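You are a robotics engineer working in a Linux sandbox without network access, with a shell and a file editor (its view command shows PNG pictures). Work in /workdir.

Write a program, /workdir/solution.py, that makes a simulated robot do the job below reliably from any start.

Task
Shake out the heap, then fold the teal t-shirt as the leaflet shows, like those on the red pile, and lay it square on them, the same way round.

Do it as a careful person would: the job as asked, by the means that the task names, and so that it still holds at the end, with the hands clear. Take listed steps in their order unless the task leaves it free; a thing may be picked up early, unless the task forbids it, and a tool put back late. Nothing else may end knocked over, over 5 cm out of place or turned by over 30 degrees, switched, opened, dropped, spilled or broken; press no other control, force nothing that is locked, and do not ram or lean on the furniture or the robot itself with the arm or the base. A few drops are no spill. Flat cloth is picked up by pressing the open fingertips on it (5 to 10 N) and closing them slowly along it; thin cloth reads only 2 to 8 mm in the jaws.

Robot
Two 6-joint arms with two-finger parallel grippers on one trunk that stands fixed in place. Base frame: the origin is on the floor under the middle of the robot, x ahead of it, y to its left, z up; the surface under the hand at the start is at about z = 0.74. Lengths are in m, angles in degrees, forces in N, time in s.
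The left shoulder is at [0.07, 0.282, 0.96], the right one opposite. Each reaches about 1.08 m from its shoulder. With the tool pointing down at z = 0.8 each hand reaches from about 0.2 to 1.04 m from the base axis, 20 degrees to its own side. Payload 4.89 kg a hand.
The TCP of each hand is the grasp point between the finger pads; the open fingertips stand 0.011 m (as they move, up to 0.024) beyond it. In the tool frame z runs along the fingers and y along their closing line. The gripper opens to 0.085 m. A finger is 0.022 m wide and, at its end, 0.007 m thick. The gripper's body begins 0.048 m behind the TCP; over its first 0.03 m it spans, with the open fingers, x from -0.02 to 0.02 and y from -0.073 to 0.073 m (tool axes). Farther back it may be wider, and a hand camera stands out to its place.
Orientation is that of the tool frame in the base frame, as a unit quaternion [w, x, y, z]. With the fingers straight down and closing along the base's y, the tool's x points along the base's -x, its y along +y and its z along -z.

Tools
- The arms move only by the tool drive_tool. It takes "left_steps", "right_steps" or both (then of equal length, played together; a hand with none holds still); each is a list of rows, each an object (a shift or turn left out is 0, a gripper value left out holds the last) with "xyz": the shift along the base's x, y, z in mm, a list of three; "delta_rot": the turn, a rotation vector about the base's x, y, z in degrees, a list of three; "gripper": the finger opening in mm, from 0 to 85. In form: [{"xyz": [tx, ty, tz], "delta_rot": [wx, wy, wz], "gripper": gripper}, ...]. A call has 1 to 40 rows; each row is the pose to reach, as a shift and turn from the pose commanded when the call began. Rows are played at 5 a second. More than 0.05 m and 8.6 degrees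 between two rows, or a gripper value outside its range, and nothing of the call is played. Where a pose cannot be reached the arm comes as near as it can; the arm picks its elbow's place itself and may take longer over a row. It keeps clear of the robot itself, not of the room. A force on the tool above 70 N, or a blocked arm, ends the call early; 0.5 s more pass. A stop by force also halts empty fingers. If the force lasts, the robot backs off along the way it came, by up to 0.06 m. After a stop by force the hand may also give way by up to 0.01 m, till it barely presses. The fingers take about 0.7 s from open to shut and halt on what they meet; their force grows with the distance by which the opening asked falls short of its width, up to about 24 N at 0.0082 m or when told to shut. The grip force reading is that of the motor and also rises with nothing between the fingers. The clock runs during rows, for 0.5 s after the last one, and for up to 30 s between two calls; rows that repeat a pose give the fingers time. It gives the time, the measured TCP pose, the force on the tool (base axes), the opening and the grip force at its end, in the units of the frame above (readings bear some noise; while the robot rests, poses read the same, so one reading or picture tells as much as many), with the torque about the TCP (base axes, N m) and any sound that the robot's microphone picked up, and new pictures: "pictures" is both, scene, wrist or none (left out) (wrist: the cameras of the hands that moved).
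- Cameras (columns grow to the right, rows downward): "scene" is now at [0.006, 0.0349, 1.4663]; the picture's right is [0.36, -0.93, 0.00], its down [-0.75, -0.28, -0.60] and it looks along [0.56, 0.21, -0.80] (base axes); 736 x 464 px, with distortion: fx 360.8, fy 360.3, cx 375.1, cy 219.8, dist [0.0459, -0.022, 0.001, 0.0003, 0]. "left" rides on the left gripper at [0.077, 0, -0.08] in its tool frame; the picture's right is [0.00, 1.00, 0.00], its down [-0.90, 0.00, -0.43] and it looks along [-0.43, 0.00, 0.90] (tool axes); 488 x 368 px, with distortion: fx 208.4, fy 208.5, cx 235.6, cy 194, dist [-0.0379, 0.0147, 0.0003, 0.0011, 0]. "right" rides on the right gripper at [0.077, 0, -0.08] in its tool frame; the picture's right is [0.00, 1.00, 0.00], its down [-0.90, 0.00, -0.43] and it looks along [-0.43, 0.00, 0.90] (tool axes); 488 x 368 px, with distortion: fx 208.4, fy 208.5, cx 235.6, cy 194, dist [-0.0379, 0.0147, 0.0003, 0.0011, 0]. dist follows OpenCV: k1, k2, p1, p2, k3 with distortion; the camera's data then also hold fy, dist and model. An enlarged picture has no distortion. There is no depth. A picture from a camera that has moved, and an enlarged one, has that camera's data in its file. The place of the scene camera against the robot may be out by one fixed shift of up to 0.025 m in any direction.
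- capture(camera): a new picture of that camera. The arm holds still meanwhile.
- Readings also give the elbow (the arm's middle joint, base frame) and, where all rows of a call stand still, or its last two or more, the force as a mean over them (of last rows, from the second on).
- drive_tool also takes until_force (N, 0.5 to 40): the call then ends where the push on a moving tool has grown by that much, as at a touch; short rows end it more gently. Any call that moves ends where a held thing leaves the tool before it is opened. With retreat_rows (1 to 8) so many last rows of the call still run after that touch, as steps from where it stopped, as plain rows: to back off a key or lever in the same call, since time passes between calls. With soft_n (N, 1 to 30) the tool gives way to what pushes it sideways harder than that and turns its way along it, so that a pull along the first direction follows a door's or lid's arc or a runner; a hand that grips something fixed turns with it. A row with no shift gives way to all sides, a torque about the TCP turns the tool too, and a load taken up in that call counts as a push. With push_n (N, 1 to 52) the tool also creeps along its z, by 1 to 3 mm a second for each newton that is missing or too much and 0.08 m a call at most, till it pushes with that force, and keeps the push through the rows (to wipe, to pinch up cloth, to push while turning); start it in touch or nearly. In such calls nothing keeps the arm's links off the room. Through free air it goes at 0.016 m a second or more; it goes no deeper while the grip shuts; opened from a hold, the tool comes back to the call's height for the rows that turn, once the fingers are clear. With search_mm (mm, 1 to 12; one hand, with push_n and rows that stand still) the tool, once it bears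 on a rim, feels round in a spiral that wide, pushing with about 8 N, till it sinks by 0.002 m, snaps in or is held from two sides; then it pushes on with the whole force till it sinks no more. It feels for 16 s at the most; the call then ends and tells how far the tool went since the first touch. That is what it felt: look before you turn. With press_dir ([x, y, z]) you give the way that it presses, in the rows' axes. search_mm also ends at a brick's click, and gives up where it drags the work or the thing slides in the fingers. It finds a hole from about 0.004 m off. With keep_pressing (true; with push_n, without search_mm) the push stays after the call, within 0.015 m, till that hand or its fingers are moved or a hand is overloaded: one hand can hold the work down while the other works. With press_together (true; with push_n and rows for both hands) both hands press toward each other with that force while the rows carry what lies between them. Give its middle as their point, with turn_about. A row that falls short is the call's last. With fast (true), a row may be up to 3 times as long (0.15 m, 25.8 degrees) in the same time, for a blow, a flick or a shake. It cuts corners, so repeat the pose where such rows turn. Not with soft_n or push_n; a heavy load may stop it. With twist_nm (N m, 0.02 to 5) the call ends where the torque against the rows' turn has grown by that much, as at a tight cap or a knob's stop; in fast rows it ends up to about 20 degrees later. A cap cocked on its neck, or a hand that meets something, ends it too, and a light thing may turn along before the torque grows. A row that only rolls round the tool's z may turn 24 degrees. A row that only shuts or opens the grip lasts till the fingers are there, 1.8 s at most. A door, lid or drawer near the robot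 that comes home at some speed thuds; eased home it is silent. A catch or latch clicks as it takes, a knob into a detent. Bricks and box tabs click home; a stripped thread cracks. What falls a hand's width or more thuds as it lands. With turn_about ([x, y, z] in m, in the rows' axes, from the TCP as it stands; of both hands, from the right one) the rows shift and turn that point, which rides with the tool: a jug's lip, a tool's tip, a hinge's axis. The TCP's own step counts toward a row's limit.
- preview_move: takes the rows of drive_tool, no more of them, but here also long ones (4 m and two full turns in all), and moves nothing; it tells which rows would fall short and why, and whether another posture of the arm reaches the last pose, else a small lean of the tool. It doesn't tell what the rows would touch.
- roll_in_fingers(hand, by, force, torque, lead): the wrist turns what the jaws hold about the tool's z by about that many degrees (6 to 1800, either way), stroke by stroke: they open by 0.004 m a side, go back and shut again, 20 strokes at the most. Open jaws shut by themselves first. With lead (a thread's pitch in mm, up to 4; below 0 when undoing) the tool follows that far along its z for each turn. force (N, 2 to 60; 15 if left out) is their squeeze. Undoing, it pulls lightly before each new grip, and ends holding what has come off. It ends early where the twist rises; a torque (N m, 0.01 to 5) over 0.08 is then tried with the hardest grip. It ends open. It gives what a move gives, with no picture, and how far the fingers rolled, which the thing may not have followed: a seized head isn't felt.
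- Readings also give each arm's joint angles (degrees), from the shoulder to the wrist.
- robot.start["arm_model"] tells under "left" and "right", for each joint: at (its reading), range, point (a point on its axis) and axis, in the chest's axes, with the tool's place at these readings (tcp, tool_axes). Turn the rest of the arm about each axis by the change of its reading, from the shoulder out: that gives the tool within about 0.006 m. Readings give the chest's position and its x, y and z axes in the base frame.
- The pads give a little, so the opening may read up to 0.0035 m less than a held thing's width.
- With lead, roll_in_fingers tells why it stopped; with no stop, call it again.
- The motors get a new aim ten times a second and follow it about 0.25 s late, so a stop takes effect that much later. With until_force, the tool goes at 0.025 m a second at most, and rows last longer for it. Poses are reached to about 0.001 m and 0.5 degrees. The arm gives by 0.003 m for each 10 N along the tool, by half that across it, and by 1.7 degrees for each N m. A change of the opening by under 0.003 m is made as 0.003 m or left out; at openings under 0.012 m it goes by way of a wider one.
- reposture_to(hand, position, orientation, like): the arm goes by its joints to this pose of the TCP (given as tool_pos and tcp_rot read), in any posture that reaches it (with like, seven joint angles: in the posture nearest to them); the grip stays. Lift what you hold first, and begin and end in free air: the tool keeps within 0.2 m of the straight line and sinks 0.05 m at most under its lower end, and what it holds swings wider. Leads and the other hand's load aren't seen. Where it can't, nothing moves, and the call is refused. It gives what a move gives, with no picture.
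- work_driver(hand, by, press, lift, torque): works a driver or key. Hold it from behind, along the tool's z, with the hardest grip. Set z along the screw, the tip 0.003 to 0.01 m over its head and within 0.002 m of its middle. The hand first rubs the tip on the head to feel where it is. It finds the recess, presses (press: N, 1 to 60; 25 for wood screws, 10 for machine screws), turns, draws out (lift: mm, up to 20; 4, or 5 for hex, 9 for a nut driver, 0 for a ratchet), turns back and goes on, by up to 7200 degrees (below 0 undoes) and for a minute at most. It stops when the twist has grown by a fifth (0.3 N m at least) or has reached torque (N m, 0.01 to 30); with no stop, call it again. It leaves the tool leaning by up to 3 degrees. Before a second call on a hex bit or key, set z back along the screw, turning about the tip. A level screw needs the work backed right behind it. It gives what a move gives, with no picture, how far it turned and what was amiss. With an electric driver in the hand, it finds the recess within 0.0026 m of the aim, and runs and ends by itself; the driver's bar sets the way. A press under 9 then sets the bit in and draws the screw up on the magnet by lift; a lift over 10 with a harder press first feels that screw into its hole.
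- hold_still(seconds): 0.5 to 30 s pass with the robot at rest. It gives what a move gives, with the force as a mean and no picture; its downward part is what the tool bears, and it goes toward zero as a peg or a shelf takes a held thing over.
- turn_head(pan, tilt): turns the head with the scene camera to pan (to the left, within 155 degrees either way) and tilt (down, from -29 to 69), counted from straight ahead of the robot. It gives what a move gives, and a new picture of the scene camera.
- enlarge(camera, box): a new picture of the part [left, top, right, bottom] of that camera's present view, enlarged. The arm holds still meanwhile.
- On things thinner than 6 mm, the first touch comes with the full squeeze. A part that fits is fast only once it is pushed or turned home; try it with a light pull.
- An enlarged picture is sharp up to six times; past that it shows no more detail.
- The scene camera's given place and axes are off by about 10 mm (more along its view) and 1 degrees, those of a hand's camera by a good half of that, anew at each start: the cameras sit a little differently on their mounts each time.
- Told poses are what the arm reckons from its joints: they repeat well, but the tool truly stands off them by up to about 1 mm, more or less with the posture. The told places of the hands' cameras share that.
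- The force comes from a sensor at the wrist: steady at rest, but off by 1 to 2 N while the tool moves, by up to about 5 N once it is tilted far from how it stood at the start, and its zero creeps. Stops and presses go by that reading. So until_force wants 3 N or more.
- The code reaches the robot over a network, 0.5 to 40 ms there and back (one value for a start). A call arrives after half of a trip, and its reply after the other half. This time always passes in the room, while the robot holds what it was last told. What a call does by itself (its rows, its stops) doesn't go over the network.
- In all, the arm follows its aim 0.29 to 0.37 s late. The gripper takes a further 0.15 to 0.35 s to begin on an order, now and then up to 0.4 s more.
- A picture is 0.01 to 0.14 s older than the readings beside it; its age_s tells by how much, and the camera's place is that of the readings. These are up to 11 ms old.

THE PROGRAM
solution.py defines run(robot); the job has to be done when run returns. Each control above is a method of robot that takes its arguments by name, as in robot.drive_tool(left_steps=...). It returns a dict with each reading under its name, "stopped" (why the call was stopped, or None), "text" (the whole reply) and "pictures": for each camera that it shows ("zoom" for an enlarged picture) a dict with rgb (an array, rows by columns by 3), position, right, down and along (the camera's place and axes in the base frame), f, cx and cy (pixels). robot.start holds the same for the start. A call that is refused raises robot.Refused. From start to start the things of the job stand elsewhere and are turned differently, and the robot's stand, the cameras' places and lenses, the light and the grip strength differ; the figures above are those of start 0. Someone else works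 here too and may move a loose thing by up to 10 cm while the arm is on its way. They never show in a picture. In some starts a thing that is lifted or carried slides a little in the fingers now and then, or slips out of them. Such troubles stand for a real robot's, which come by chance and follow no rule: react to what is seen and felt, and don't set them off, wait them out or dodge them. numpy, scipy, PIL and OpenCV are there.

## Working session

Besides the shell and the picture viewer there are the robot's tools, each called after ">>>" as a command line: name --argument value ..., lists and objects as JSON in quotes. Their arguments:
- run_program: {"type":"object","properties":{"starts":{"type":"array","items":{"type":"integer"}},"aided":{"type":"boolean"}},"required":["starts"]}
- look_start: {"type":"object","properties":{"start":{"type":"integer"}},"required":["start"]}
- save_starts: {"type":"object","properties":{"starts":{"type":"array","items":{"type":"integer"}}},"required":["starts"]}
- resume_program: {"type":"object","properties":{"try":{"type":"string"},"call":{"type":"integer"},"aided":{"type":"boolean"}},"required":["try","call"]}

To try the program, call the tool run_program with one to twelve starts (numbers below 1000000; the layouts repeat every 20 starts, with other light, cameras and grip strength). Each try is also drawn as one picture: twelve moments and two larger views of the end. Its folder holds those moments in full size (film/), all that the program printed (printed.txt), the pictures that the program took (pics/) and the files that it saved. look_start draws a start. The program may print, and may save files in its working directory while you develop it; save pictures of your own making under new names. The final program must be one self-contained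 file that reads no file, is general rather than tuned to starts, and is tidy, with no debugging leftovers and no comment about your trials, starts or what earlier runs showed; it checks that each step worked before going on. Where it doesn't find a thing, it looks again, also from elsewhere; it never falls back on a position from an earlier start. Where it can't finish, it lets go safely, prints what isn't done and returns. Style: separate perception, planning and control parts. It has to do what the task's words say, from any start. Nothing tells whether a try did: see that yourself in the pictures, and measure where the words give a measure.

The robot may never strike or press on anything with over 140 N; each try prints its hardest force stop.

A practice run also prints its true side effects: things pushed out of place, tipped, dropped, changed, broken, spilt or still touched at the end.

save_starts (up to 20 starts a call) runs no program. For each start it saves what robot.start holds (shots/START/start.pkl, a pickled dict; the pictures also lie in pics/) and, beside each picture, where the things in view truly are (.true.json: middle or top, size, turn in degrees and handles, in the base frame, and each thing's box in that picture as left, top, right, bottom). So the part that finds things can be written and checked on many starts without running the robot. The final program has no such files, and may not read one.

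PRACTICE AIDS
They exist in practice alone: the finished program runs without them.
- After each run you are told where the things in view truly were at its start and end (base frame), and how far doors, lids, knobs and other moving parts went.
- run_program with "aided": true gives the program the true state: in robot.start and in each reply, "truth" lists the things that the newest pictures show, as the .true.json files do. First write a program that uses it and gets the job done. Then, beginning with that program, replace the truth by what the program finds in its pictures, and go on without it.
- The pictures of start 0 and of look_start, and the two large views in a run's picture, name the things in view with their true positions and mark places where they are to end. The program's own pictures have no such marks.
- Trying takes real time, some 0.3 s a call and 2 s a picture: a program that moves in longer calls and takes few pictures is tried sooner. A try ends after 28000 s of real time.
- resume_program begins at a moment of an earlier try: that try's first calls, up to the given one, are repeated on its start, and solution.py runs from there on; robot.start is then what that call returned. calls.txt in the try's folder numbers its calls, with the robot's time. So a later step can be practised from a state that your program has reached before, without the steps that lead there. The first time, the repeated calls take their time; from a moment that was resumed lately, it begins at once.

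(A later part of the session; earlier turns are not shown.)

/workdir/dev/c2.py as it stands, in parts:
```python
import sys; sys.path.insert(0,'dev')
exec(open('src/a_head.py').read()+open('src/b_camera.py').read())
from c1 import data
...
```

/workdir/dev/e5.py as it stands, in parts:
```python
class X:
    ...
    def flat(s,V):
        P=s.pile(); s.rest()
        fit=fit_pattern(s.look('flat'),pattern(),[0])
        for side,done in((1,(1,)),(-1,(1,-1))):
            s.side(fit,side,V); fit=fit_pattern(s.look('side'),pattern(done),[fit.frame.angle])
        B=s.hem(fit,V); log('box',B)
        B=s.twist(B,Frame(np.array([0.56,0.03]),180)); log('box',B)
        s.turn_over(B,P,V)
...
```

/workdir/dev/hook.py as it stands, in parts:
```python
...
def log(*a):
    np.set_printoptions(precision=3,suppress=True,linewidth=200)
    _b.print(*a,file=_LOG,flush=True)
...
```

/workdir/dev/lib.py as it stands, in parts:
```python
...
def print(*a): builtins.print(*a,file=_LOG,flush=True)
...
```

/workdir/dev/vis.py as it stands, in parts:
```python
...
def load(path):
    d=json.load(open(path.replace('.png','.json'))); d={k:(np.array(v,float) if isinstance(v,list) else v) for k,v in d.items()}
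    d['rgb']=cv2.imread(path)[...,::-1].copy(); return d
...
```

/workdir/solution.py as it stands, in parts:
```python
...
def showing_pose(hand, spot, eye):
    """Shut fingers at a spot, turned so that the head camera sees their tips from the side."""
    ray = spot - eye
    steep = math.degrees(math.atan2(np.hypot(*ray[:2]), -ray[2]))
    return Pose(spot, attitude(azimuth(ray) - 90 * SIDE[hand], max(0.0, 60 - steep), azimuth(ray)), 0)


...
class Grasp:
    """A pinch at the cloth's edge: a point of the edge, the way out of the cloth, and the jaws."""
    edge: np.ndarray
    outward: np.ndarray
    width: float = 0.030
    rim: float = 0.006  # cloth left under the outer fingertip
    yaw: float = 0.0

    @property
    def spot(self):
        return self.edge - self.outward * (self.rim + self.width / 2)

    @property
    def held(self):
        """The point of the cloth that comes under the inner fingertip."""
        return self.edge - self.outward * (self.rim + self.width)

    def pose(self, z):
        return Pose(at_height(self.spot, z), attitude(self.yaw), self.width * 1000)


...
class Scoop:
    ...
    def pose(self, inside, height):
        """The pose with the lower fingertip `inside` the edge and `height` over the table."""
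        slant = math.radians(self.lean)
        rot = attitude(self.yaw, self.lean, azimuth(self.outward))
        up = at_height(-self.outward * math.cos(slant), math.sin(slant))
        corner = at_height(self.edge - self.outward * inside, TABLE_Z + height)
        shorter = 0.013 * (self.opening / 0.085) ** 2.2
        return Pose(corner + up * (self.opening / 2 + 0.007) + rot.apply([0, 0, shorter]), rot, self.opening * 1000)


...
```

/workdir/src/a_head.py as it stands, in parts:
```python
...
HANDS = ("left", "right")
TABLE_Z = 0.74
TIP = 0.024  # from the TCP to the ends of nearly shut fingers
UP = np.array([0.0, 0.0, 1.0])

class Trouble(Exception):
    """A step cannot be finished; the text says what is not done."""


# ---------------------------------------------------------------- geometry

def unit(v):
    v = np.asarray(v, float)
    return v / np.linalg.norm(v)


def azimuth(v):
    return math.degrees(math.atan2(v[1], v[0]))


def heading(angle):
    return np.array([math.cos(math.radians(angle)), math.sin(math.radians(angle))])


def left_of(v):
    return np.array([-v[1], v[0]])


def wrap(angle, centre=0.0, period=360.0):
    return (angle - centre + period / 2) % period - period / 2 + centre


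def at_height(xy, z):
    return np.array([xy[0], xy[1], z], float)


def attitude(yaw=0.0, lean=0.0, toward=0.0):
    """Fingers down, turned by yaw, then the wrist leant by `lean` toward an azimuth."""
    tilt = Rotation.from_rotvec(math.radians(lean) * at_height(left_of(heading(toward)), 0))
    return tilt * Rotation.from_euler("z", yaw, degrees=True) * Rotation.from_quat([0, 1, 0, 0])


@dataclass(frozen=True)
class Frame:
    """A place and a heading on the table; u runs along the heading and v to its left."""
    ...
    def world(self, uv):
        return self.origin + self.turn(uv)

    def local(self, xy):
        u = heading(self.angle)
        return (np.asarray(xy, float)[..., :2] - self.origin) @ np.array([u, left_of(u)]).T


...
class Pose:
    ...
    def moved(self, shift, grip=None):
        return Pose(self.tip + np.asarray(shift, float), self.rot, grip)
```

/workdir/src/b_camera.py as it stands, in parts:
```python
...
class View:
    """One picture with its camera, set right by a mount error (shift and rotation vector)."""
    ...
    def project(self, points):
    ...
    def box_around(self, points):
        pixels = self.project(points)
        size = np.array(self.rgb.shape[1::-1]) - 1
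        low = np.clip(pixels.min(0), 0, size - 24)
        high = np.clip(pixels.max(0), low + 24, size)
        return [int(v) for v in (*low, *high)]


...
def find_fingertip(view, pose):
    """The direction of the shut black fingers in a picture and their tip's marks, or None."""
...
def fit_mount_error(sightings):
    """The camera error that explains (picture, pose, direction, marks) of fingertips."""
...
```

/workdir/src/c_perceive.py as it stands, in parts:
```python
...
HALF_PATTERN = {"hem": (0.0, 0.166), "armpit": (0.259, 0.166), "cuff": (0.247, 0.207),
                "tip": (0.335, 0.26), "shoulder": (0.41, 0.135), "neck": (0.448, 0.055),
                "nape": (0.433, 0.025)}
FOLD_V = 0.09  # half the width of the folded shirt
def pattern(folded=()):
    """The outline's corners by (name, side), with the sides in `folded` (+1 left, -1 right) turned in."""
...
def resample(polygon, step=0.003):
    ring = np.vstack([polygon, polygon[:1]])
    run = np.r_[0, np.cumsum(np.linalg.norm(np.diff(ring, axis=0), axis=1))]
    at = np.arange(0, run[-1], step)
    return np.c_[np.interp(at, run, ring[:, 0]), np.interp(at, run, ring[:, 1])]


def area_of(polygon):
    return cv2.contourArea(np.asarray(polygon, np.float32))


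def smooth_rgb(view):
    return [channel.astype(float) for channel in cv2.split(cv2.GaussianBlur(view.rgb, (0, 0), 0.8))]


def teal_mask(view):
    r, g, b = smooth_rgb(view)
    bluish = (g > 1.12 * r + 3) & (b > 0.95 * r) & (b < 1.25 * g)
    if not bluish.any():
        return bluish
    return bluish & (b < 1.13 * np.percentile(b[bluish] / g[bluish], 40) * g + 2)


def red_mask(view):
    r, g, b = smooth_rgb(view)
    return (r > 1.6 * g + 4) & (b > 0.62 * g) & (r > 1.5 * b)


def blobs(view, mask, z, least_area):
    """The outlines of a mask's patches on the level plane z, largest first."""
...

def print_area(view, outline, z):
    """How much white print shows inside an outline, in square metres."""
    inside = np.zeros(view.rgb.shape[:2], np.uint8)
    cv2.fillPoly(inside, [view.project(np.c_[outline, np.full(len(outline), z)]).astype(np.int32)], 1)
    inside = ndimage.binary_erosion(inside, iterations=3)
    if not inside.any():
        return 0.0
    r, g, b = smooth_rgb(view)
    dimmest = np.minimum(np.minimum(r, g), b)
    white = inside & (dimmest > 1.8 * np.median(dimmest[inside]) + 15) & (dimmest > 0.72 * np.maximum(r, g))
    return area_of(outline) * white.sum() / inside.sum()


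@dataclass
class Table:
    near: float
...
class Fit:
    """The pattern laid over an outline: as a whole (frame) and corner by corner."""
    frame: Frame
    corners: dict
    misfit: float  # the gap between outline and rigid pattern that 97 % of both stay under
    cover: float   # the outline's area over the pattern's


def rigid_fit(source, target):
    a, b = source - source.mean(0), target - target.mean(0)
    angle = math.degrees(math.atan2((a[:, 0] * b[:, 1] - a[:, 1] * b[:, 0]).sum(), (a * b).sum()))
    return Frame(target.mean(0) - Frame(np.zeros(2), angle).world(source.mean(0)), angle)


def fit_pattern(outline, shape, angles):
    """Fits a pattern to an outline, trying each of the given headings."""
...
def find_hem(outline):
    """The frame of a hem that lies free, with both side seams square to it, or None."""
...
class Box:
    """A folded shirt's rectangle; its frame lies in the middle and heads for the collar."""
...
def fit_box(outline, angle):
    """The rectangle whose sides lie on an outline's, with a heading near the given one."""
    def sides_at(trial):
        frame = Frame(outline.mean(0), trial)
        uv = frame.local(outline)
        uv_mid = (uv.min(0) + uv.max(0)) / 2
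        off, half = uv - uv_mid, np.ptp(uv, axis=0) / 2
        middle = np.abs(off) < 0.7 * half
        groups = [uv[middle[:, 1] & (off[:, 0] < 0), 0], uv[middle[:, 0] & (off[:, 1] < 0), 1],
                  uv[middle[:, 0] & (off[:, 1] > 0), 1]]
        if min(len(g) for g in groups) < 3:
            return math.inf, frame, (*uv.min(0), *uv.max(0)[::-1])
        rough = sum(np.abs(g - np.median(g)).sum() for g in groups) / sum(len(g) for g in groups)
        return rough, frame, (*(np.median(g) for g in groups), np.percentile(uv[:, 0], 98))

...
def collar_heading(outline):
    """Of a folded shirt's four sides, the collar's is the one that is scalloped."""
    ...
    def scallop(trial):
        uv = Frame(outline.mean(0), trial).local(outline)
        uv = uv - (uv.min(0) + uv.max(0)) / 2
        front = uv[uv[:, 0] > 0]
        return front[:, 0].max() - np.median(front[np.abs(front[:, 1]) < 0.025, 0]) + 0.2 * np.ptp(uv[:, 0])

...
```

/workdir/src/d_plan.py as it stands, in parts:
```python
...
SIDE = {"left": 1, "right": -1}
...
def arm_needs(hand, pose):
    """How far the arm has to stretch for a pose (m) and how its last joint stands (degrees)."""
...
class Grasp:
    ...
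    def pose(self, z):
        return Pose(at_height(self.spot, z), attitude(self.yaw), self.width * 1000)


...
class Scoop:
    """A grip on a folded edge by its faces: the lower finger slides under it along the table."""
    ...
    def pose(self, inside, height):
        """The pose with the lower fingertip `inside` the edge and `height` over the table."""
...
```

View /workdir/v/a.png

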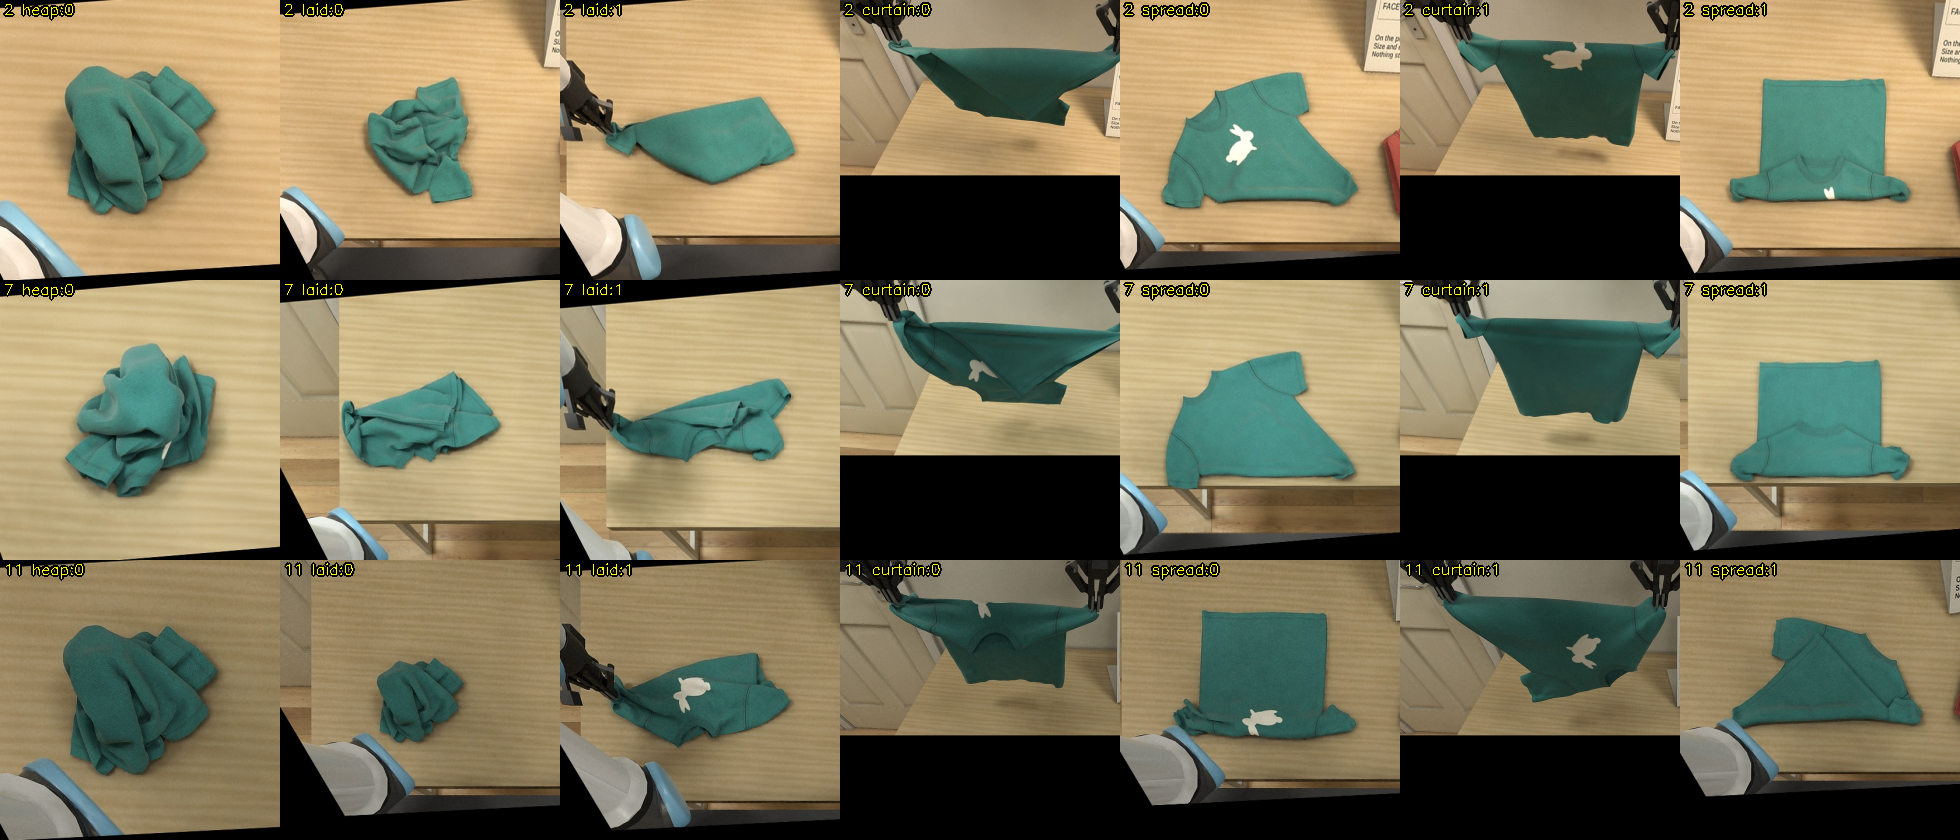

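```bash
cd /workdir && cat > dev/t3.py <<'E'
import sys,glob,json; sys.path.insert(0,'dev')
exec(''.join(open(f).read() for f in sorted(glob.glob('src/[abcd]_*.py'))))
np.set_printoptions(precision=2,suppress=True)
for k in range(20):
    T=[t for f in glob.glob(f'shots/{k}/pics/*.true.json') for t in json.load(open(f))['things']]
    g=lambda n:next((t for t in T if n in t['name']),None)
    te,re,le=g('teal'),g('red'),g('leaflet')
    rect=lambda t:Frame(np.array(t['centre'][:2]),t['yaw']).world(np.array([[1,1],[1,-1],[-1,-1],[-1,1]])*np.array(t['size'][:2])/2)
    s=f"{k} open {te['lies_open']} teal {np.array(te['centre'][:2])} xmin {np.array(te['corners'])[:,0].min()}"
    if re: s+=f" pile {np.array(re['centre'][:2])} {re['yaw']+90} left {rect(re)[:,1].max():.2f}"
    if le: R=rect(le); R=R[np.argsort(-R[:,1])]; s+=f" leaflet left {R[0,1]:.2f} front {R[:,0].min():.2f} nl {R[:2][np.argmin(R[:2,0])]}"
    print(s)
for x in (0.5,0.56,0.62):
  for y in (0.03,0.1,0.15):
    out=[]
    for a in (-10,0,10,20):
        F=Frame(np.array([x,y]),a+180); S={h:Scoop(F.world([0.06,-g*0.094]),heading(a+g*108),a-g*162,45,0.05) for h,g in SIDE.items()}
        out.append([ (round(arm_needs(h,S[h].pose(-0.015,0))[0],2),round(arm_needs(h,S[h].pose(-0.015,0))[1])) for h in HANDS])
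    print(x,y,out)
E
python dev/t3.py
```

```text
0 open 0.2 teal [0.46 0.3 ] xmin 0.357 pile [ 0.48 -0.23] 30.0 left -0.09 leaflet left -0.14 front 0.71 nl [ 0.74 -0.14]
1 open 1.0 teal [ 0.55 -0.09] xmin 0.321 pile [ 0.46 -0.5 ] -13.0 left -0.38 leaflet left -0.25 front 0.75 nl [ 0.75 -0.27]
2 open 0.2 teal [0.41 0.27] xmin 0.31 pile [ 0.38 -0.34] 11.0 left -0.22 leaflet left -0.18 front 0.62 nl [ 0.64 -0.18]
3 open 1.0 teal [0.46 0.05] xmin 0.227 pile [ 0.35 -0.37] -4.0 left -0.27 leaflet left -0.17 front 0.66 nl [ 0.69 -0.17]
4 open 0.2 teal [0.46 0.32] xmin 0.36 pile [ 0.45 -0.24] 31.0 left -0.10 leaflet left -0.10 front 0.70 nl [ 0.7  -0.11]
5 open 1.0 teal [0.46 0.06] xmin 0.22 pile [ 0.46 -0.36] 3.0 left -0.26 leaflet left -0.12 front 0.65 nl [ 0.69 -0.12]
6 open 1.0 teal [ 0.46 -0.07] xmin 0.225 pile [ 0.4  -0.54] 6.0 left -0.43 leaflet left -0.21 front 0.67 nl [ 0.67 -0.23]
7 open 0.2 teal [0.51 0.15] xmin 0.406 pile [ 0.48 -0.4 ] -23.0 left -0.27 leaflet left -0.30 front 0.65 nl [ 0.68 -0.3 ]
8 open 1.0 teal [0.43 0.02] xmin 0.201 pile [ 0.36 -0.37] -1.0 left -0.27 leaflet left -0.16 front 0.67 nl [ 0.67 -0.17]
9 open 0.2 teal [0.46 0.2 ] xmin 0.357 pile [ 0.43 -0.47] -27.0 left -0.33 leaflet left -0.19 front 0.61 nl [ 0.61 -0.24]
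10 open 1.0 teal [0.46 0.04] xmin 0.227 pile [ 0.36 -0.34] -5.0 left -0.24 leaflet left -0.19 front 0.67 nl [ 0.67 -0.19]
11 open 0.2 teal [0.41 0.32] xmin 0.31 pile [ 0.41 -0.24] -18.0 left -0.11 leaflet left -0.08 front 0.60 nl [ 0.6  -0.11]
12 open 1.0 teal [0.46 0.02] xmin 0.222 pile [ 0.45 -0.4 ] -1.0 left -0.31 leaflet left -0.17 front 0.66 nl [ 0.66 -0.18]
13 open 1.0 teal [0.46 0.06] xmin 0.229 pile [ 0.39 -0.34] 20.0 left -0.21 leaflet left -0.10 front 0.70 nl [ 0.7 -0.1]
14 open 1.0 teal [0.56 0.06] xmin 0.322 pile [ 0.54 -0.35] 17.0 left -0.22 leaflet left -0.16 front 0.74 nl [ 0.74 -0.16]
15 open 0.2 teal [0.41 0.3 ] xmin 0.307 pile [ 0.41 -0.36] -9.0 left -0.25 leaflet left -0.06 front 0.65 nl [ 0.65 -0.07]
16 open 1.0 teal [0.46 0.06] xmin 0.229 pile [ 0.45 -0.4 ] 25.0 left -0.26 leaflet left -0.18 front 0.65 nl [ 0.68 -0.18]
17 open 1.0 teal [0.49 0.07] xmin 0.262 pile [ 0.56 -0.37] 30.0 left -0.23 leaflet left -0.14 front 0.74 nl [ 0.75 -0.14]
18 open 0.2 teal [0.41 0.25] xmin 0.307 pile [ 0.36 -0.37] -16.0 left -0.25 leaflet left -0.16 front 0.68 nl [ 0.68 -0.17]
19 open 1.0 teal [ 0.5  -0.01] xmin 0.257 pile [ 0.4  -0.39] -4.0 left -0.29 leaflet left -0.24 front 0.71 nl [ 0.71 -0.25]
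0.5 0.03 [[(0.27, -174), (0.25, 128)], [(0.23, -157), (0.26, 144)], [(0.21, -139), (0.29, 161)], [(0.21, -122), (0.33, 177)]]
0.5 0.1 [[(0.25, 171), (0.31, 118)], [(0.2, -174), (0.31, 133)], [(0.17, -157), (0.33, 149)], [(0.15, -138), (0.37, 165)]]
0.5 0.15 [[(0.25, 160), (0.35, 112)], [(0.2, 173), (0.35, 126)], [(0.15, -172), (0.37, 141)], [(0.12, -153), (0.4, 157)]]
0.56 0.03 [[(0.33, -173), (0.3, 130)], [(0.29, -157), (0.32, 146)], [(0.27, -140), (0.35, 162)], [(0.26, -124), (0.39, 178)]]
0.56 0.1 [[(0.31, 174), (0.35, 121)], [(0.27, -171), (0.36, 135)], [(0.23, -154), (0.39, 151)], [(0.21, -137), (0.42, 167)]]
0.56 0.15 [[(0.31, 164), (0.39, 116)], [(0.26, 178), (0.4, 129)], [(0.22, -166), (0.42, 144)], [(0.19, -148), (0.45, 160)]]
0.62 0.03 [[(0.39, -172), (0.35, 132)], [(0.35, -156), (0.38, 147)], [(0.32, -140), (0.41, 163)], [(0.31, -125), (0.45, 178)]]
0.62 0.1 [[(0.38, 176), (0.4, 123)], [(0.33, -169), (0.41, 138)], [(0.3, -152), (0.44, 153)], [(0.27, -136), (0.48, 168)]]
0.62 0.15 [[(0.38, 168), (0.43, 118)], [(0.32, -178), (0.44, 132)], [(0.28, -162), (0.47, 147)], [(0.26, -145), (0.5, 162)]]
```

```bash
cd /workdir && cp -r src src_old && python - <<'E'
import re
p='src/a_head.py'; s=open(p).read()
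s=s.replace('''class Trouble(Exception):
    """A step cannot be finished; the text says what is not done."""
''','''class Trouble(Exception):
    """The job cannot go on; the text says why."""


class Spoiled(Trouble):
    """A step went wrong in a way that starting afresh can mend."""
''')
s=s.replace('''def attitude(yaw''','''def middle_of(points):
    return (points.min(0) + points.max(0)) / 2


def outside(outline, xy):
    """How far a point lies outside an outline; below zero within it."""
    if len(outline) < 3:
        return math.inf
    return -cv2.pointPolygonTest(outline.astype(np.float32), (float(xy[0]), float(xy[1])), True)


def attitude(yaw''')
open(p,'w').write(s)

p='src/c_perceive.py'; s=open(p).read()
a=s.index('def print_area'); b=s.index('@dataclass\nclass Fit:')
s=s[:a]+'''def print_share(view):
    """The share of the largest teal patch in a picture that is white print."""
    labels, count = ndimage.label(ndimage.binary_opening(teal_mask(view)))
    if not count:
        return 0.0
    inside = ndimage.binary_fill_holes(labels == 1 + np.argmax(np.bincount(labels.ravel())[1:]))
    r, g, b = smooth_rgb(view)
    dimmest = np.minimum(np.minimum(r, g), b)
    white = inside & (dimmest > 1.8 * np.median(dimmest[inside]) + 12) & (dimmest > 0.62 * np.maximum(r, g))
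    return white.sum() / inside.sum()


class TopView:
    """A picture redrawn on a grid over the plane of the table."""
    step = 0.004
    xs, ys = np.arange(0.08, 1.2, step), np.arange(-1.0, 0.9, step)

    def __init__(self, view):
        self.grid = np.stack(np.meshgrid(self.xs, self.ys, indexing="ij"), -1)
        pixels = view.project(np.dstack([self.grid, np.full(self.grid.shape[:2], TABLE_Z)])).astype(np.float32)
        top = cv2.remap(cv2.GaussianBlur(view.rgb, (0, 0), 0.7), pixels[..., 0], pixels[..., 1],
                        cv2.INTER_LINEAR, borderMode=cv2.BORDER_REPLICATE).astype(float) + 4
        r, g, b = np.moveaxis(top, 2, 0)
        self.colour = np.dstack([np.log(top.mean(2)), 3 * np.log(r / b), 5 * np.log(r / g)])
        self.cloth = ndimage.binary_dilation((g > 1.05 * r) & (g > 0.9 * b) | (r > 1.6 * g), iterations=5)

    def edge(self, axis, along, search):
        """The first long straight step in colour on a search along x (axis 0) or y (axis 1)."""
        values, others = (self.xs, self.ys) if axis == 0 else (self.ys, self.xs)
        change = np.linalg.norm(np.roll(self.colour, 2, axis) - np.roll(self.colour, -2, axis), axis=2)
        change = np.ma.masked_array(change, self.cloth).swapaxes(0, axis)
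        profile = np.ma.median(change[:, slice(*np.searchsorted(others, along))], axis=1).filled(0)
        order = np.arange(*np.searchsorted(values, sorted(search)))[::1 if search[0] < search[1] else -1]
        first = np.argmax(profile[order] > 0.5 * min(profile[order].max(), 0.7))
        return values[order[first + np.argmax(profile[order[first:first + 3]])]]


@dataclass
class Table:
    near: float
    far: float
    left: float
    width: float = 1.2

    def margin(self, xy):
        """How far points lie inside the table's edges."""
        x, y = np.asarray(xy, float)[..., 0], np.asarray(xy, float)[..., 1]
        return np.min([x - self.near, self.far - x, self.left - y, y - self.left + self.width], axis=0)


def find_table(view):
    top = TopView(view)
    near = top.edge(0, (-0.3, 0.3), (0.5, 0.1))
    far = top.edge(0, (0.0, 0.35), (near + 0.45, 1.18))
    return Table(near, far, top.edge(1, (near + 0.1, far - 0.05), (0.3, 0.88)))


def find_leaflet(view, table):
    """The outline of the part of the table that the pale leaflet covers or hides."""
    top = TopView(view)
    x, y = top.grid[..., 0], top.grid[..., 1]
    searched = (table.margin(top.grid) > 0.02) & (x > table.near + 0.2) & (y > -0.6)
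    wood = np.median(top.colour[searched & ~top.cloth, 1])
    pale = searched & (top.colour[..., 1] < wood - 0.5) & (top.colour[..., 2] > -0.4)
    labels, count = ndimage.label(ndimage.binary_opening(pale, iterations=2))
    sizes = np.bincount(labels[x > table.near + 0.45], minlength=count + 1)[1:]
    if not count or sizes.max() * top.step ** 2 < 0.01:
        return np.zeros((0, 2))
    points = top.grid[labels == 1 + np.argmax(sizes)]
    return resample(points[spatial.ConvexHull(points).vertices], 0.01)


@dataclass
class Scene:
    """The table, and the outlines of what stands on it besides the shirt."""
    table: Table
    leaflet: np.ndarray
    pile: np.ndarray

    def left_of_things(self, pile_gap, leaflet_gap):
        """The y from which on the table is free by these gaps."""
        return max(self.pile[:, 1].max() + pile_gap, self.leaflet[:, 1].max(initial=-1.0) + leaflet_gap)


def find_pile(view, table):
    found = [o for o in blobs(view, red_mask(view), TABLE_Z + 0.02, 0.001) if table.margin(o.mean(0)) > 0.02]
    return found[0] if found else None


def find_shirt(view, scene, z):
    """The outline of the largest teal patch on the table that is not printed on the leaflet, or None."""
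    found = [o for o in blobs(view, teal_mask(view), z, 0.004)
             if scene.table.margin(o.mean(0)) > -0.02 and outside(scene.leaflet, o.mean(0)) > 0]
    return found[0] if found else None


'''+s[b:]
s=s.replace('''    frame: Frame
    length: float
    width: float

''','''    frame: Frame
    length: float
    width: float

    def beyond(self, points):
        """How far the farthest of some points lies outside the rectangle."""
        return (np.abs(self.frame.local(points)) - [self.length / 2, self.width / 2]).max()

    def corners(self):
        return self.frame.world(np.array([[1, 1], [1, -1], [-1, -1], [-1, 1]]) * [self.length / 2, self.width / 2])

''')
s=s.replace("uv_mid = (uv.min(0) + uv.max(0)) / 2\n        off, half = uv - uv_mid, np.ptp","off, half = uv - middle_of(uv), np.ptp").replace("uv = uv - (uv.min(0) + uv.max(0)) / 2","uv = uv - middle_of(uv)")
open(p,'w').write(s)
E
cat > src/d_plan.py <<'E'


# ---------------------------------------------------------------- planning: what the arms can do

SIDE = {"left": 1, "right": -1}
ARM_BASE = {hand: np.array([0.06, 0.42 * side]) for hand, side in SIDE.items()}
LEAST_STRETCH, FULL_STRETCH = 0.2, 0.803
HOVER = 0.08
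REST = {hand: Pose(np.array([0.55, 0.29 * side, 1.2]), attitude()) for hand, side in SIDE.items()}
ASIDE = {hand: Pose(np.array([0.35, 0.7 * side, 1.2]), attitude()) for hand, side in SIDE.items()}
SHOW_FINGERS = [((0.62, 0.36, 0.91), (0.38, -0.30, 0.91)), ((0.38, 0.34, 0.91), (0.36, -0.08, 0.91)),
                ((0.56, 0.34, 1.12), (0.60, 0.05, 0.91))]


def other(hand):
    return HANDS[1 - HANDS.index(hand)]


def over(xy, height):
    return at_height(xy, TABLE_Z + height)


def together(steps):
    """Turns a list of {hand: pose} into one way for each hand."""
    return {hand: [step[hand] for step in steps] for hand in steps[0]}


def stretch(hand, pose):
    """How far an arm has to stretch between its second and fourth joints for a pose."""
    along = pose.rot.apply([0, 0, 1])
    wrist = pose.tcp - 0.242 * along - at_height(ARM_BASE[hand], 0.96)
    offset = math.degrees(math.asin(min(1.0, 0.134 / np.hypot(*wrist[:2]))))
    out = at_height(heading(azimuth(wrist) + SIDE[hand] * offset), 0)
    end = wrist - 0.1 * unit(np.cross(along, at_height(left_of(out), 0)))
    return math.hypot(end @ out, end[2])


def within_reach(hand, tip, yaw=0.0):
    """Shut fingers at a point, with the wrist leant toward the arm's base as little as it takes."""
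    for lean in range(0, 61, 5):
        pose = Pose(tip, attitude(yaw, lean, azimuth(ARM_BASE[hand] - tip[:2])), 0)
        if stretch(hand, pose) < FULL_STRETCH:
            break
    return pose


def way_to_rest(hand, pose, rest):
    """Up and away, unwinding the wrist the way it was wound."""
    yaw = wrap(azimuth(pose.rot.apply([-1, 0, 0])), azimuth(pose.tip[:2] - ARM_BASE[hand]))
    between = at_height(0.7 * pose.tip + 0.3 * rest.tip, max(1.03, pose.tip[2]))
    return [Pose(between, attitude(yaw / 2)), rest]


def showing_pose(hand, spot, eye):
    """Shut fingers at a spot, turned so that the head camera sees their tips from the side."""
    ray = spot - eye
    steep = math.degrees(math.atan2(np.hypot(*ray[:2]), -ray[2]))
    return Pose(spot, attitude(azimuth(ray) - 90 * SIDE[hand], max(0.0, 60 - steep), azimuth(ray)), 0)


def viewing_pose(spot, yaw):
    """The hand camera right above a spot and looking down on it."""
    rot = attitude(yaw, 14, yaw)
    return Pose(at_height(spot, 1.13) - rot.apply([0.077, 0, -0.08 - TIP]), rot, 85)


@dataclass
class Grasp:
    """A pinch at the cloth's edge: a point of the edge, the way out of the cloth, and the jaws."""
    edge: np.ndarray
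    outward: np.ndarray
    about: float = 0.0  # of the two yaws that shut the jaws along `outward`, the one nearer to this
    width: float = 0.030
    rim: float = 0.006  # cloth left under the outer fingertip

    @property
    def yaw(self):
        return wrap(azimuth(self.outward) - 90, self.about, 180)

    @property
    def spot(self):
        return self.edge - self.outward * (self.rim + self.width / 2)

    @property
    def held(self):
        """The point of the cloth that comes under the inner fingertip."""
        return self.edge - self.outward * (self.rim + self.width)

    def pose(self, height):
        return Pose(over(self.spot, height), attitude(self.yaw), self.width * 1000)

    def is_free(self, hand, scene):
        return (LEAST_STRETCH < stretch(hand, self.pose(0)) < FULL_STRETCH and scene.table.margin(self.edge) > 0
                and outside(scene.leaflet, self.spot) > 0.07 and outside(scene.pile, self.spot) > 0.025)


# ---------------------------------------------------------------- planning: shaking out

SHIRT_LENGTH = HALF_PATTERN["neck"][0]
SHIRT_DIAGONAL = 0.53
HEM_HOLD = 0.14


def corner_grasp(hand, outline, merit, scene, missed):
    """A pinch at the point of an outline with the most merit that the hand can get at, or None."""
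    for tip in outline[np.argsort(-merit)[:len(outline) // 2]]:
        nearby = outline[np.linalg.norm(outline - tip, axis=1) < 0.04].mean(0)
        if np.linalg.norm(tip - nearby) < 0.002 or outside(outline, nearby) > 0:
            continue
        grasp = Grasp(tip, unit(tip - nearby), azimuth(tip - ARM_BASE[hand]), 0.036, 0.010)
        if grasp.is_free(hand, scene) and all(np.linalg.norm(grasp.spot - spot) > 0.025 for spot in missed):
            return grasp
    return None


def far_end(hand, outline, point, scene, missed):
    return corner_grasp(hand, outline, np.linalg.norm(outline - point[:2], axis=1), scene, missed)


def two_corners(outline, scene, missed):
    """Pinches at the corner that stands out farthest from the robot and at the end opposite it, or None."""
    aside = outline[:, 1] - middle_of(outline)[1]
    merit = outline[:, 0] + 0.5 * np.abs(aside)
    hand = "left" if aside[np.argmax(merit)] > 0 else "right"
    first = corner_grasp(hand, outline, merit, scene, missed)
    second = first and far_end(other(hand), outline, first.edge, scene, missed)
    if not second or (first.spot - second.spot)[1] * SIDE[hand] < 0.15:
        return None
    return {hand: first, other(hand): second}


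def hem_grasps(hem, apart):
    """Two pinches on a hem, `apart` to either side of its middle, with the hand cameras outward."""
    across = left_of(heading(wrap(hem.angle, 0, 180)))
    return {hand: Grasp(hem.origin + side * apart * across, -heading(hem.angle), -90 * side)
            for hand, side in SIDE.items()}


def spread_line(scene):
    """The y at which the spread shirt lies clear of the pile and the leaflet."""
    return min(max(scene.left_of_things(0.285, 0.25), 0.05), scene.table.left - 0.28)


def shake_rows(pose, swing):
    return [pose.moved(share * np.array(swing)) for share in (1, -0.7, 1, -0.7, 0, 0)]


def trail_way(hand, scene):
    """Lifts the shirt by one point, then lays it down in a long trail across the table."""
    x = max(scene.table.near + 0.24, 0.45)
    end = min(max(scene.left_of_things(0.04, -1.0), -0.14) + SHIRT_DIAGONAL + 0.03, scene.table.left - 0.07)
    return [within_reach(hand, over((x, end - back * SHIRT_DIAGONAL), rise * SHIRT_DIAGONAL + 0.03))
            for back, rise in ((0.96, 1.05), (0.94, 0.9), (0.47, 0.37), (0.0, 0.0))]


def curtain(x, y, height, span, yaw):
    """Both hands side by side, `span` apart; each is turned outward by `yaw`."""
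    return {hand: within_reach(hand, over((x, y + side * span / 2), height), -yaw * side)
            for hand, side in SIDE.items()}


def lay_ways(start, end, y, depth, span, yaw):
    """Lets cloth that hangs `depth` deep touch down at x = start and draws it out to x = end."""
    return together([curtain(start + share * (end - start), y, rise * depth + 0.022, span, yaw)
                     for share, rise in ((0.0, 1.05), (0.06, 0.9), (0.55, 0.36), (0.93, 0.02), (1.0, 0.0))])


def stroke_way(start, end, yaw, heights):
    """Shut fingers pass just over the cloth, which lays down whatever stands up."""
    places = [(start, 0.06), (start, heights[0]), (end, heights[1]), (end + 0.01 * unit(end - start), 0.07)]
    return [Pose(over(xy, height), attitude(yaw), 0) for xy, height in places]


# ---------------------------------------------------------------- planning: folding

FOLD_U = 0.215
FOLD_ARC = [(0.15, 0.30, 0.0), (0.35, 0.62, 0.2), (0.5, 0.75, 0.45), (0.7, 0.60, 0.7), (0.88, 0.30, 0.9), (1.0, 0.0, 1.0)]
FOLDING_Y = 0.10  # both hands reach the left side of a shirt that lies no farther left
CUFF_STROKE = (0.018, 0.014)
HEM_STROKE = (0.022, 0.017)


@dataclass
class Flap:
    """A pinched part of the shirt and the line that it is folded over."""
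    grasp: Grasp
    line: Frame  # heads across the fold line, the way the flap goes
    short: float  # what the bend and the pinch take up
    lean: float
    height: float

    def mirrored(self, xy):
        return self.line.world(self.line.local(xy) * [-1, 1])

    @property
    def outward(self):
        return self.mirrored(self.grasp.edge + self.grasp.outward) - self.mirrored(self.grasp.edge)

    @property
    def turn(self):
        return wrap(azimuth(self.outward) - azimuth(self.grasp.outward), 0, 180)

    def way(self):
        """Over the fold line in an arc; the jaws turn to the mirror image of their line."""
        radius = -self.line.local(self.grasp.held)[0]
        travel = self.line.turn([2 * radius - self.short, 0])
        return [Pose(over(self.grasp.spot + travel * share, rise * radius + self.height * share),
                     attitude(self.grasp.yaw + self.turn * share, self.lean * tilt, azimuth(self.outward)), 0)
                for share, rise, tilt in FOLD_ARC]

    def stroke(self, heights):
        edge = self.mirrored(self.grasp.edge)
        return stroke_way(edge - 0.07 * self.outward, edge + 0.005 * self.outward, self.grasp.yaw + self.turn, heights)


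def side_flaps(shirt, side):
    """The cuff's and the hem corner's flap by hand; the hand on that side takes the farther one."""
    corners = {name: point for (name, its_side), point in shirt.corners.items() if its_side == side}
    line = Frame(shirt.frame.world([0, side * FOLD_V]), shirt.frame.angle - 90 * side)
    cuff, seam = corners["tip"] - corners["cuff"], unit(corners["armpit"] - corners["hem"])
    sleeve = Flap(Grasp(corners["cuff"] + 0.62 * cuff, side * left_of(unit(cuff))), line, 0.014, 25, 0.02)
    hem = Flap(Grasp(corners["hem"] + 0.016 * seam, side * left_of(seam)), line, 0.006, 15, 0.02)
    own = "left" if shirt.frame.turn([0, side])[1] > 0 else "right"
    sleeve_hand = own if sleeve.grasp.edge[0] > hem.grasp.edge[0] else other(own)
    return {sleeve_hand: sleeve, other(sleeve_hand): hem}


def hem_flaps(strip):
    hem = Frame((strip.corners["hem", 1] + strip.corners["hem", -1]) / 2, strip.frame.angle)
    line = Frame(strip.frame.world([FOLD_U, 0]), strip.frame.angle)
    return {hand: Flap(grasp, line, 0.004, 8, 0.026) for hand, grasp in hem_grasps(hem, 0.058).items()}


def release_way(pose, onward):
    """Strokes on over the tab that was held, so that it falls flat."""
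    return [pose.moved(at_height(reach * onward, rise)) for reach, rise in ((0.02, 0.006), (0.045, 0.016), (0.045, 0.06))]


# ---------------------------------------------------------------- planning: turning over

PILE_HEIGHT = 0.042
PACKET_SIZE = (0.225, 0.188)
SCOOP_LEAN, SCOOP_SKEW, SCOOP_OPENING, SCOOP_DEPTH = 48.0, 15.0, 0.05, 0.022
SCOOP_U = 0.17  # from the packet's folded end
TOUCH_DOWN, LAY_HEIGHT, LAY_ROLL, LAY_TOWARD, LAY_SKEW = 0.01, 0.02, 120.0, 62.0, 10.0


def turning_place(scene):
    """Where the packet has room on both sides, with its collar toward the robot."""
    y = max(scene.left_of_things(0.2, 0.16), 0.03)
    return Frame(np.array([max(0.56, scene.table.near + 0.2), y]), 184 + 90 * (y - 0.03))


def side_hold(frame, hand, u, v, height, roll, toward):
    """Fingers that point in from a packet's side and are rolled about themselves: 0 before the turn, 180 after."""
    side = SIDE[hand]
    return Pose(over(frame.world([u, side * v]), height),
                attitude(frame.angle - side * (180 - roll), SCOOP_LEAN, frame.angle + side * toward), 0)


@dataclass
class Scoop:
    """A grip on a packet's side by its faces: the lower finger slides under it along the table."""
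    packet: Box
    hand: str

    @property
    def frame(self):
        """Lies on the folded end and heads away from the collar."""
        return Frame(self.packet.frame.world([-self.packet.length / 2, 0]), wrap(self.packet.frame.angle - 180))

    def pose(self, inside, height):
        """The pose with the lower fingertip `inside` the edge and `height` over the table."""
        edge = side_hold(self.frame, self.hand, -SCOOP_U, self.packet.width / 2, height, SCOOP_SKEW, 90 + SCOOP_SKEW)
        inward = at_height(-heading(self.frame.angle + SIDE[self.hand] * (90 + SCOOP_SKEW)), 0)
        up = inward * math.cos(math.radians(SCOOP_LEAN)) + UP * math.sin(math.radians(SCOOP_LEAN))
        shorter = edge.rot.apply([0, 0, 0.013 * (SCOOP_OPENING / 0.085) ** 2.2])
        return edge.moved(inward * inside + up * (SCOOP_OPENING / 2 + 0.007) + shorter, SCOOP_OPENING * 1000)

    def approach(self):
        angle, side = self.frame.angle, SIDE[self.hand]
        halfway = attitude(angle - 90 * side, SCOOP_LEAN / 2, angle + 90 * side)
        return [replace(self.pose(-0.03, 0.16), rot=halfway), self.pose(-0.015, 0.06)]


@dataclass
class Hold:
    """The packet between both hands: half their distance, and how deep it hangs from them."""
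    half: float
    depth: float

    def ways(self, frame, steps):
        return {hand: [side_hold(frame, hand, u, self.half, *rest) for u, *rest in steps] for hand in HANDS}

    def lift(self, frame):
        """Raises the collar end until the packet hangs."""
        d, skew = self.depth, SCOOP_SKEW
        return self.ways(frame, [(-0.92 * d, 0.38 * d, skew + 15, 90 + 0.8 * skew),
                                 (-0.7 * d, 0.75 * d, skew + 35, 90 + 0.5 * skew),
                                 (-0.5 * d, 1.05 * d, 70, 90), (-0.5 * d, d + PILE_HEIGHT + 0.05, 90, 90)])

    def carry(self, pile):
        return self.ways(pile.frame, [(TOUCH_DOWN - pile.length / 2, PILE_HEIGHT + self.depth + 0.035, LAY_ROLL, LAY_TOWARD)])

    def lay(self, pile, length):
        """Sets the folded end on the pile's and rolls the packet down toward the pile's collar."""
        start, end = TOUCH_DOWN - pile.length / 2, self.depth - length / 2
        return self.ways(pile.frame, [
            (start + share * (end - start), PILE_HEIGHT + LAY_HEIGHT * share + rise * self.depth,
             LAY_ROLL + rolled * (180 - LAY_SKEW - LAY_ROLL), LAY_TOWARD + rolled ** 2 * (90 - LAY_SKEW - LAY_TOWARD))
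            for share, rise, rolled in ((0, 1, 0), (0.2, 0.9, 0.25), (0.5, 0.72, 0.55), (0.8, 0.42, 0.85), (1, 0, 1))])
E
cat > src/e_control.py <<'E'


# ---------------------------------------------------------------- control: arms and cameras

class Arms:
    """Moves the two hands through poses given in the base frame."""

    def __init__(self, robot):
        self.robot = robot
        self.reading = robot.start

    def pose(self, hand):
        w, x, y, z = self.reading[hand + "_tcp_rot"]
        rot = Rotation.from_quat([x, y, z, w])
        return Pose(np.array(self.reading[hand + "_tool_pos"]) + rot.apply([0, 0, TIP]), rot)

    def holds(self, hand):
        return 0.0006 < self.reading[hand + "_opening"] < 0.018

    def check_hold(self, hands, when):
        if not all(self.holds(hand) for hand in hands):
            raise Spoiled(f"the shirt was not in the fingers {when}")

    def _steps(self, tracks):
        steps = {}
        for hand, track in tracks.items():
            now, rows = self.pose(hand), []
            for pose in track:
                rows.append({"xyz": ((pose.tcp - now.tcp) * 1000).tolist(),
                             "delta_rot": (pose.rot * now.rot.inv()).as_rotvec(degrees=True).tolist()})
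                if pose.grip is not None:
                    rows[-1]["gripper"] = float(pose.grip)
            steps[hand + "_steps"] = rows
        return steps

    def play(self, tracks, **options):
        """Plays one pose a row; False if the robot stopped early."""
        for first in range(0, len(next(iter(tracks.values()))), 40):
            part = {hand: track[first:first + 40] for hand, track in tracks.items()}
            try:
                self.reading = self.robot.drive_tool(**self._steps(part), **options)
            except self.robot.Refused as refusal:
                raise Spoiled(f"a move was refused: {refusal}") from refusal
            if self.reading["stopped"]:
                return False
        return True

    def tracks(self, ways, stride, twist):
        """Rows that lead the hands together through their waypoints in even steps."""
        now = {hand: self.pose(hand) for hand in ways}
        tracks = {hand: [] for hand in ways}
        for goals in zip(*ways.values()):
            goals = dict(zip(ways, goals))
            turns = {hand: (goals[hand].rot * now[hand].rot.inv()).as_rotvec() for hand in ways}
            count = max(1, *(math.ceil(max(np.linalg.norm(goals[hand].tcp - now[hand].tcp) / stride,
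                                           math.degrees(np.linalg.norm(turns[hand])) / twist) - 1e-6)
                             for hand in ways))
            for hand, goal in goals.items():
                for share in np.arange(1, count + 1) / count:
                    tracks[hand].append(Pose(now[hand].tip + share * (goal.tip - now[hand].tip),
                                             Rotation.from_rotvec(share * turns[hand]) * now[hand].rot, goal.grip))
            now = goals
        return tracks

    def attempt(self, ways, speed):
        """Goes through waypoints at about `speed` m/s; True if the last ones were reached."""
        ways = {hand: way if isinstance(way, list) else [way] for hand, way in ways.items()}
        fast = speed > 0.225
        tracks = self.tracks(ways, speed / 5, 20.0 if fast else 8.0)
        return self.play(tracks, fast=fast) and all(self.is_at(hand, way[-1]) for hand, way in ways.items())

    def move(self, ways, speed):
        if not self.attempt(ways, speed):
            raise Spoiled("a hand did not get where it had to go")

    def is_at(self, hand, goal):
        now = self.pose(hand)
        return np.linalg.norm(now.tip - goal.tip) < 0.015 and (now.rot * goal.rot.inv()).magnitude() < 0.15

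    def rise(self, hands, height, speed=0.3):
        self.attempt({hand: self.pose(hand).moved(height * UP) for hand in hands}, speed)

    def rest(self, hands=HANDS, poses=REST):
        away = [hand for hand in hands if not self.is_at(hand, poses[hand])]
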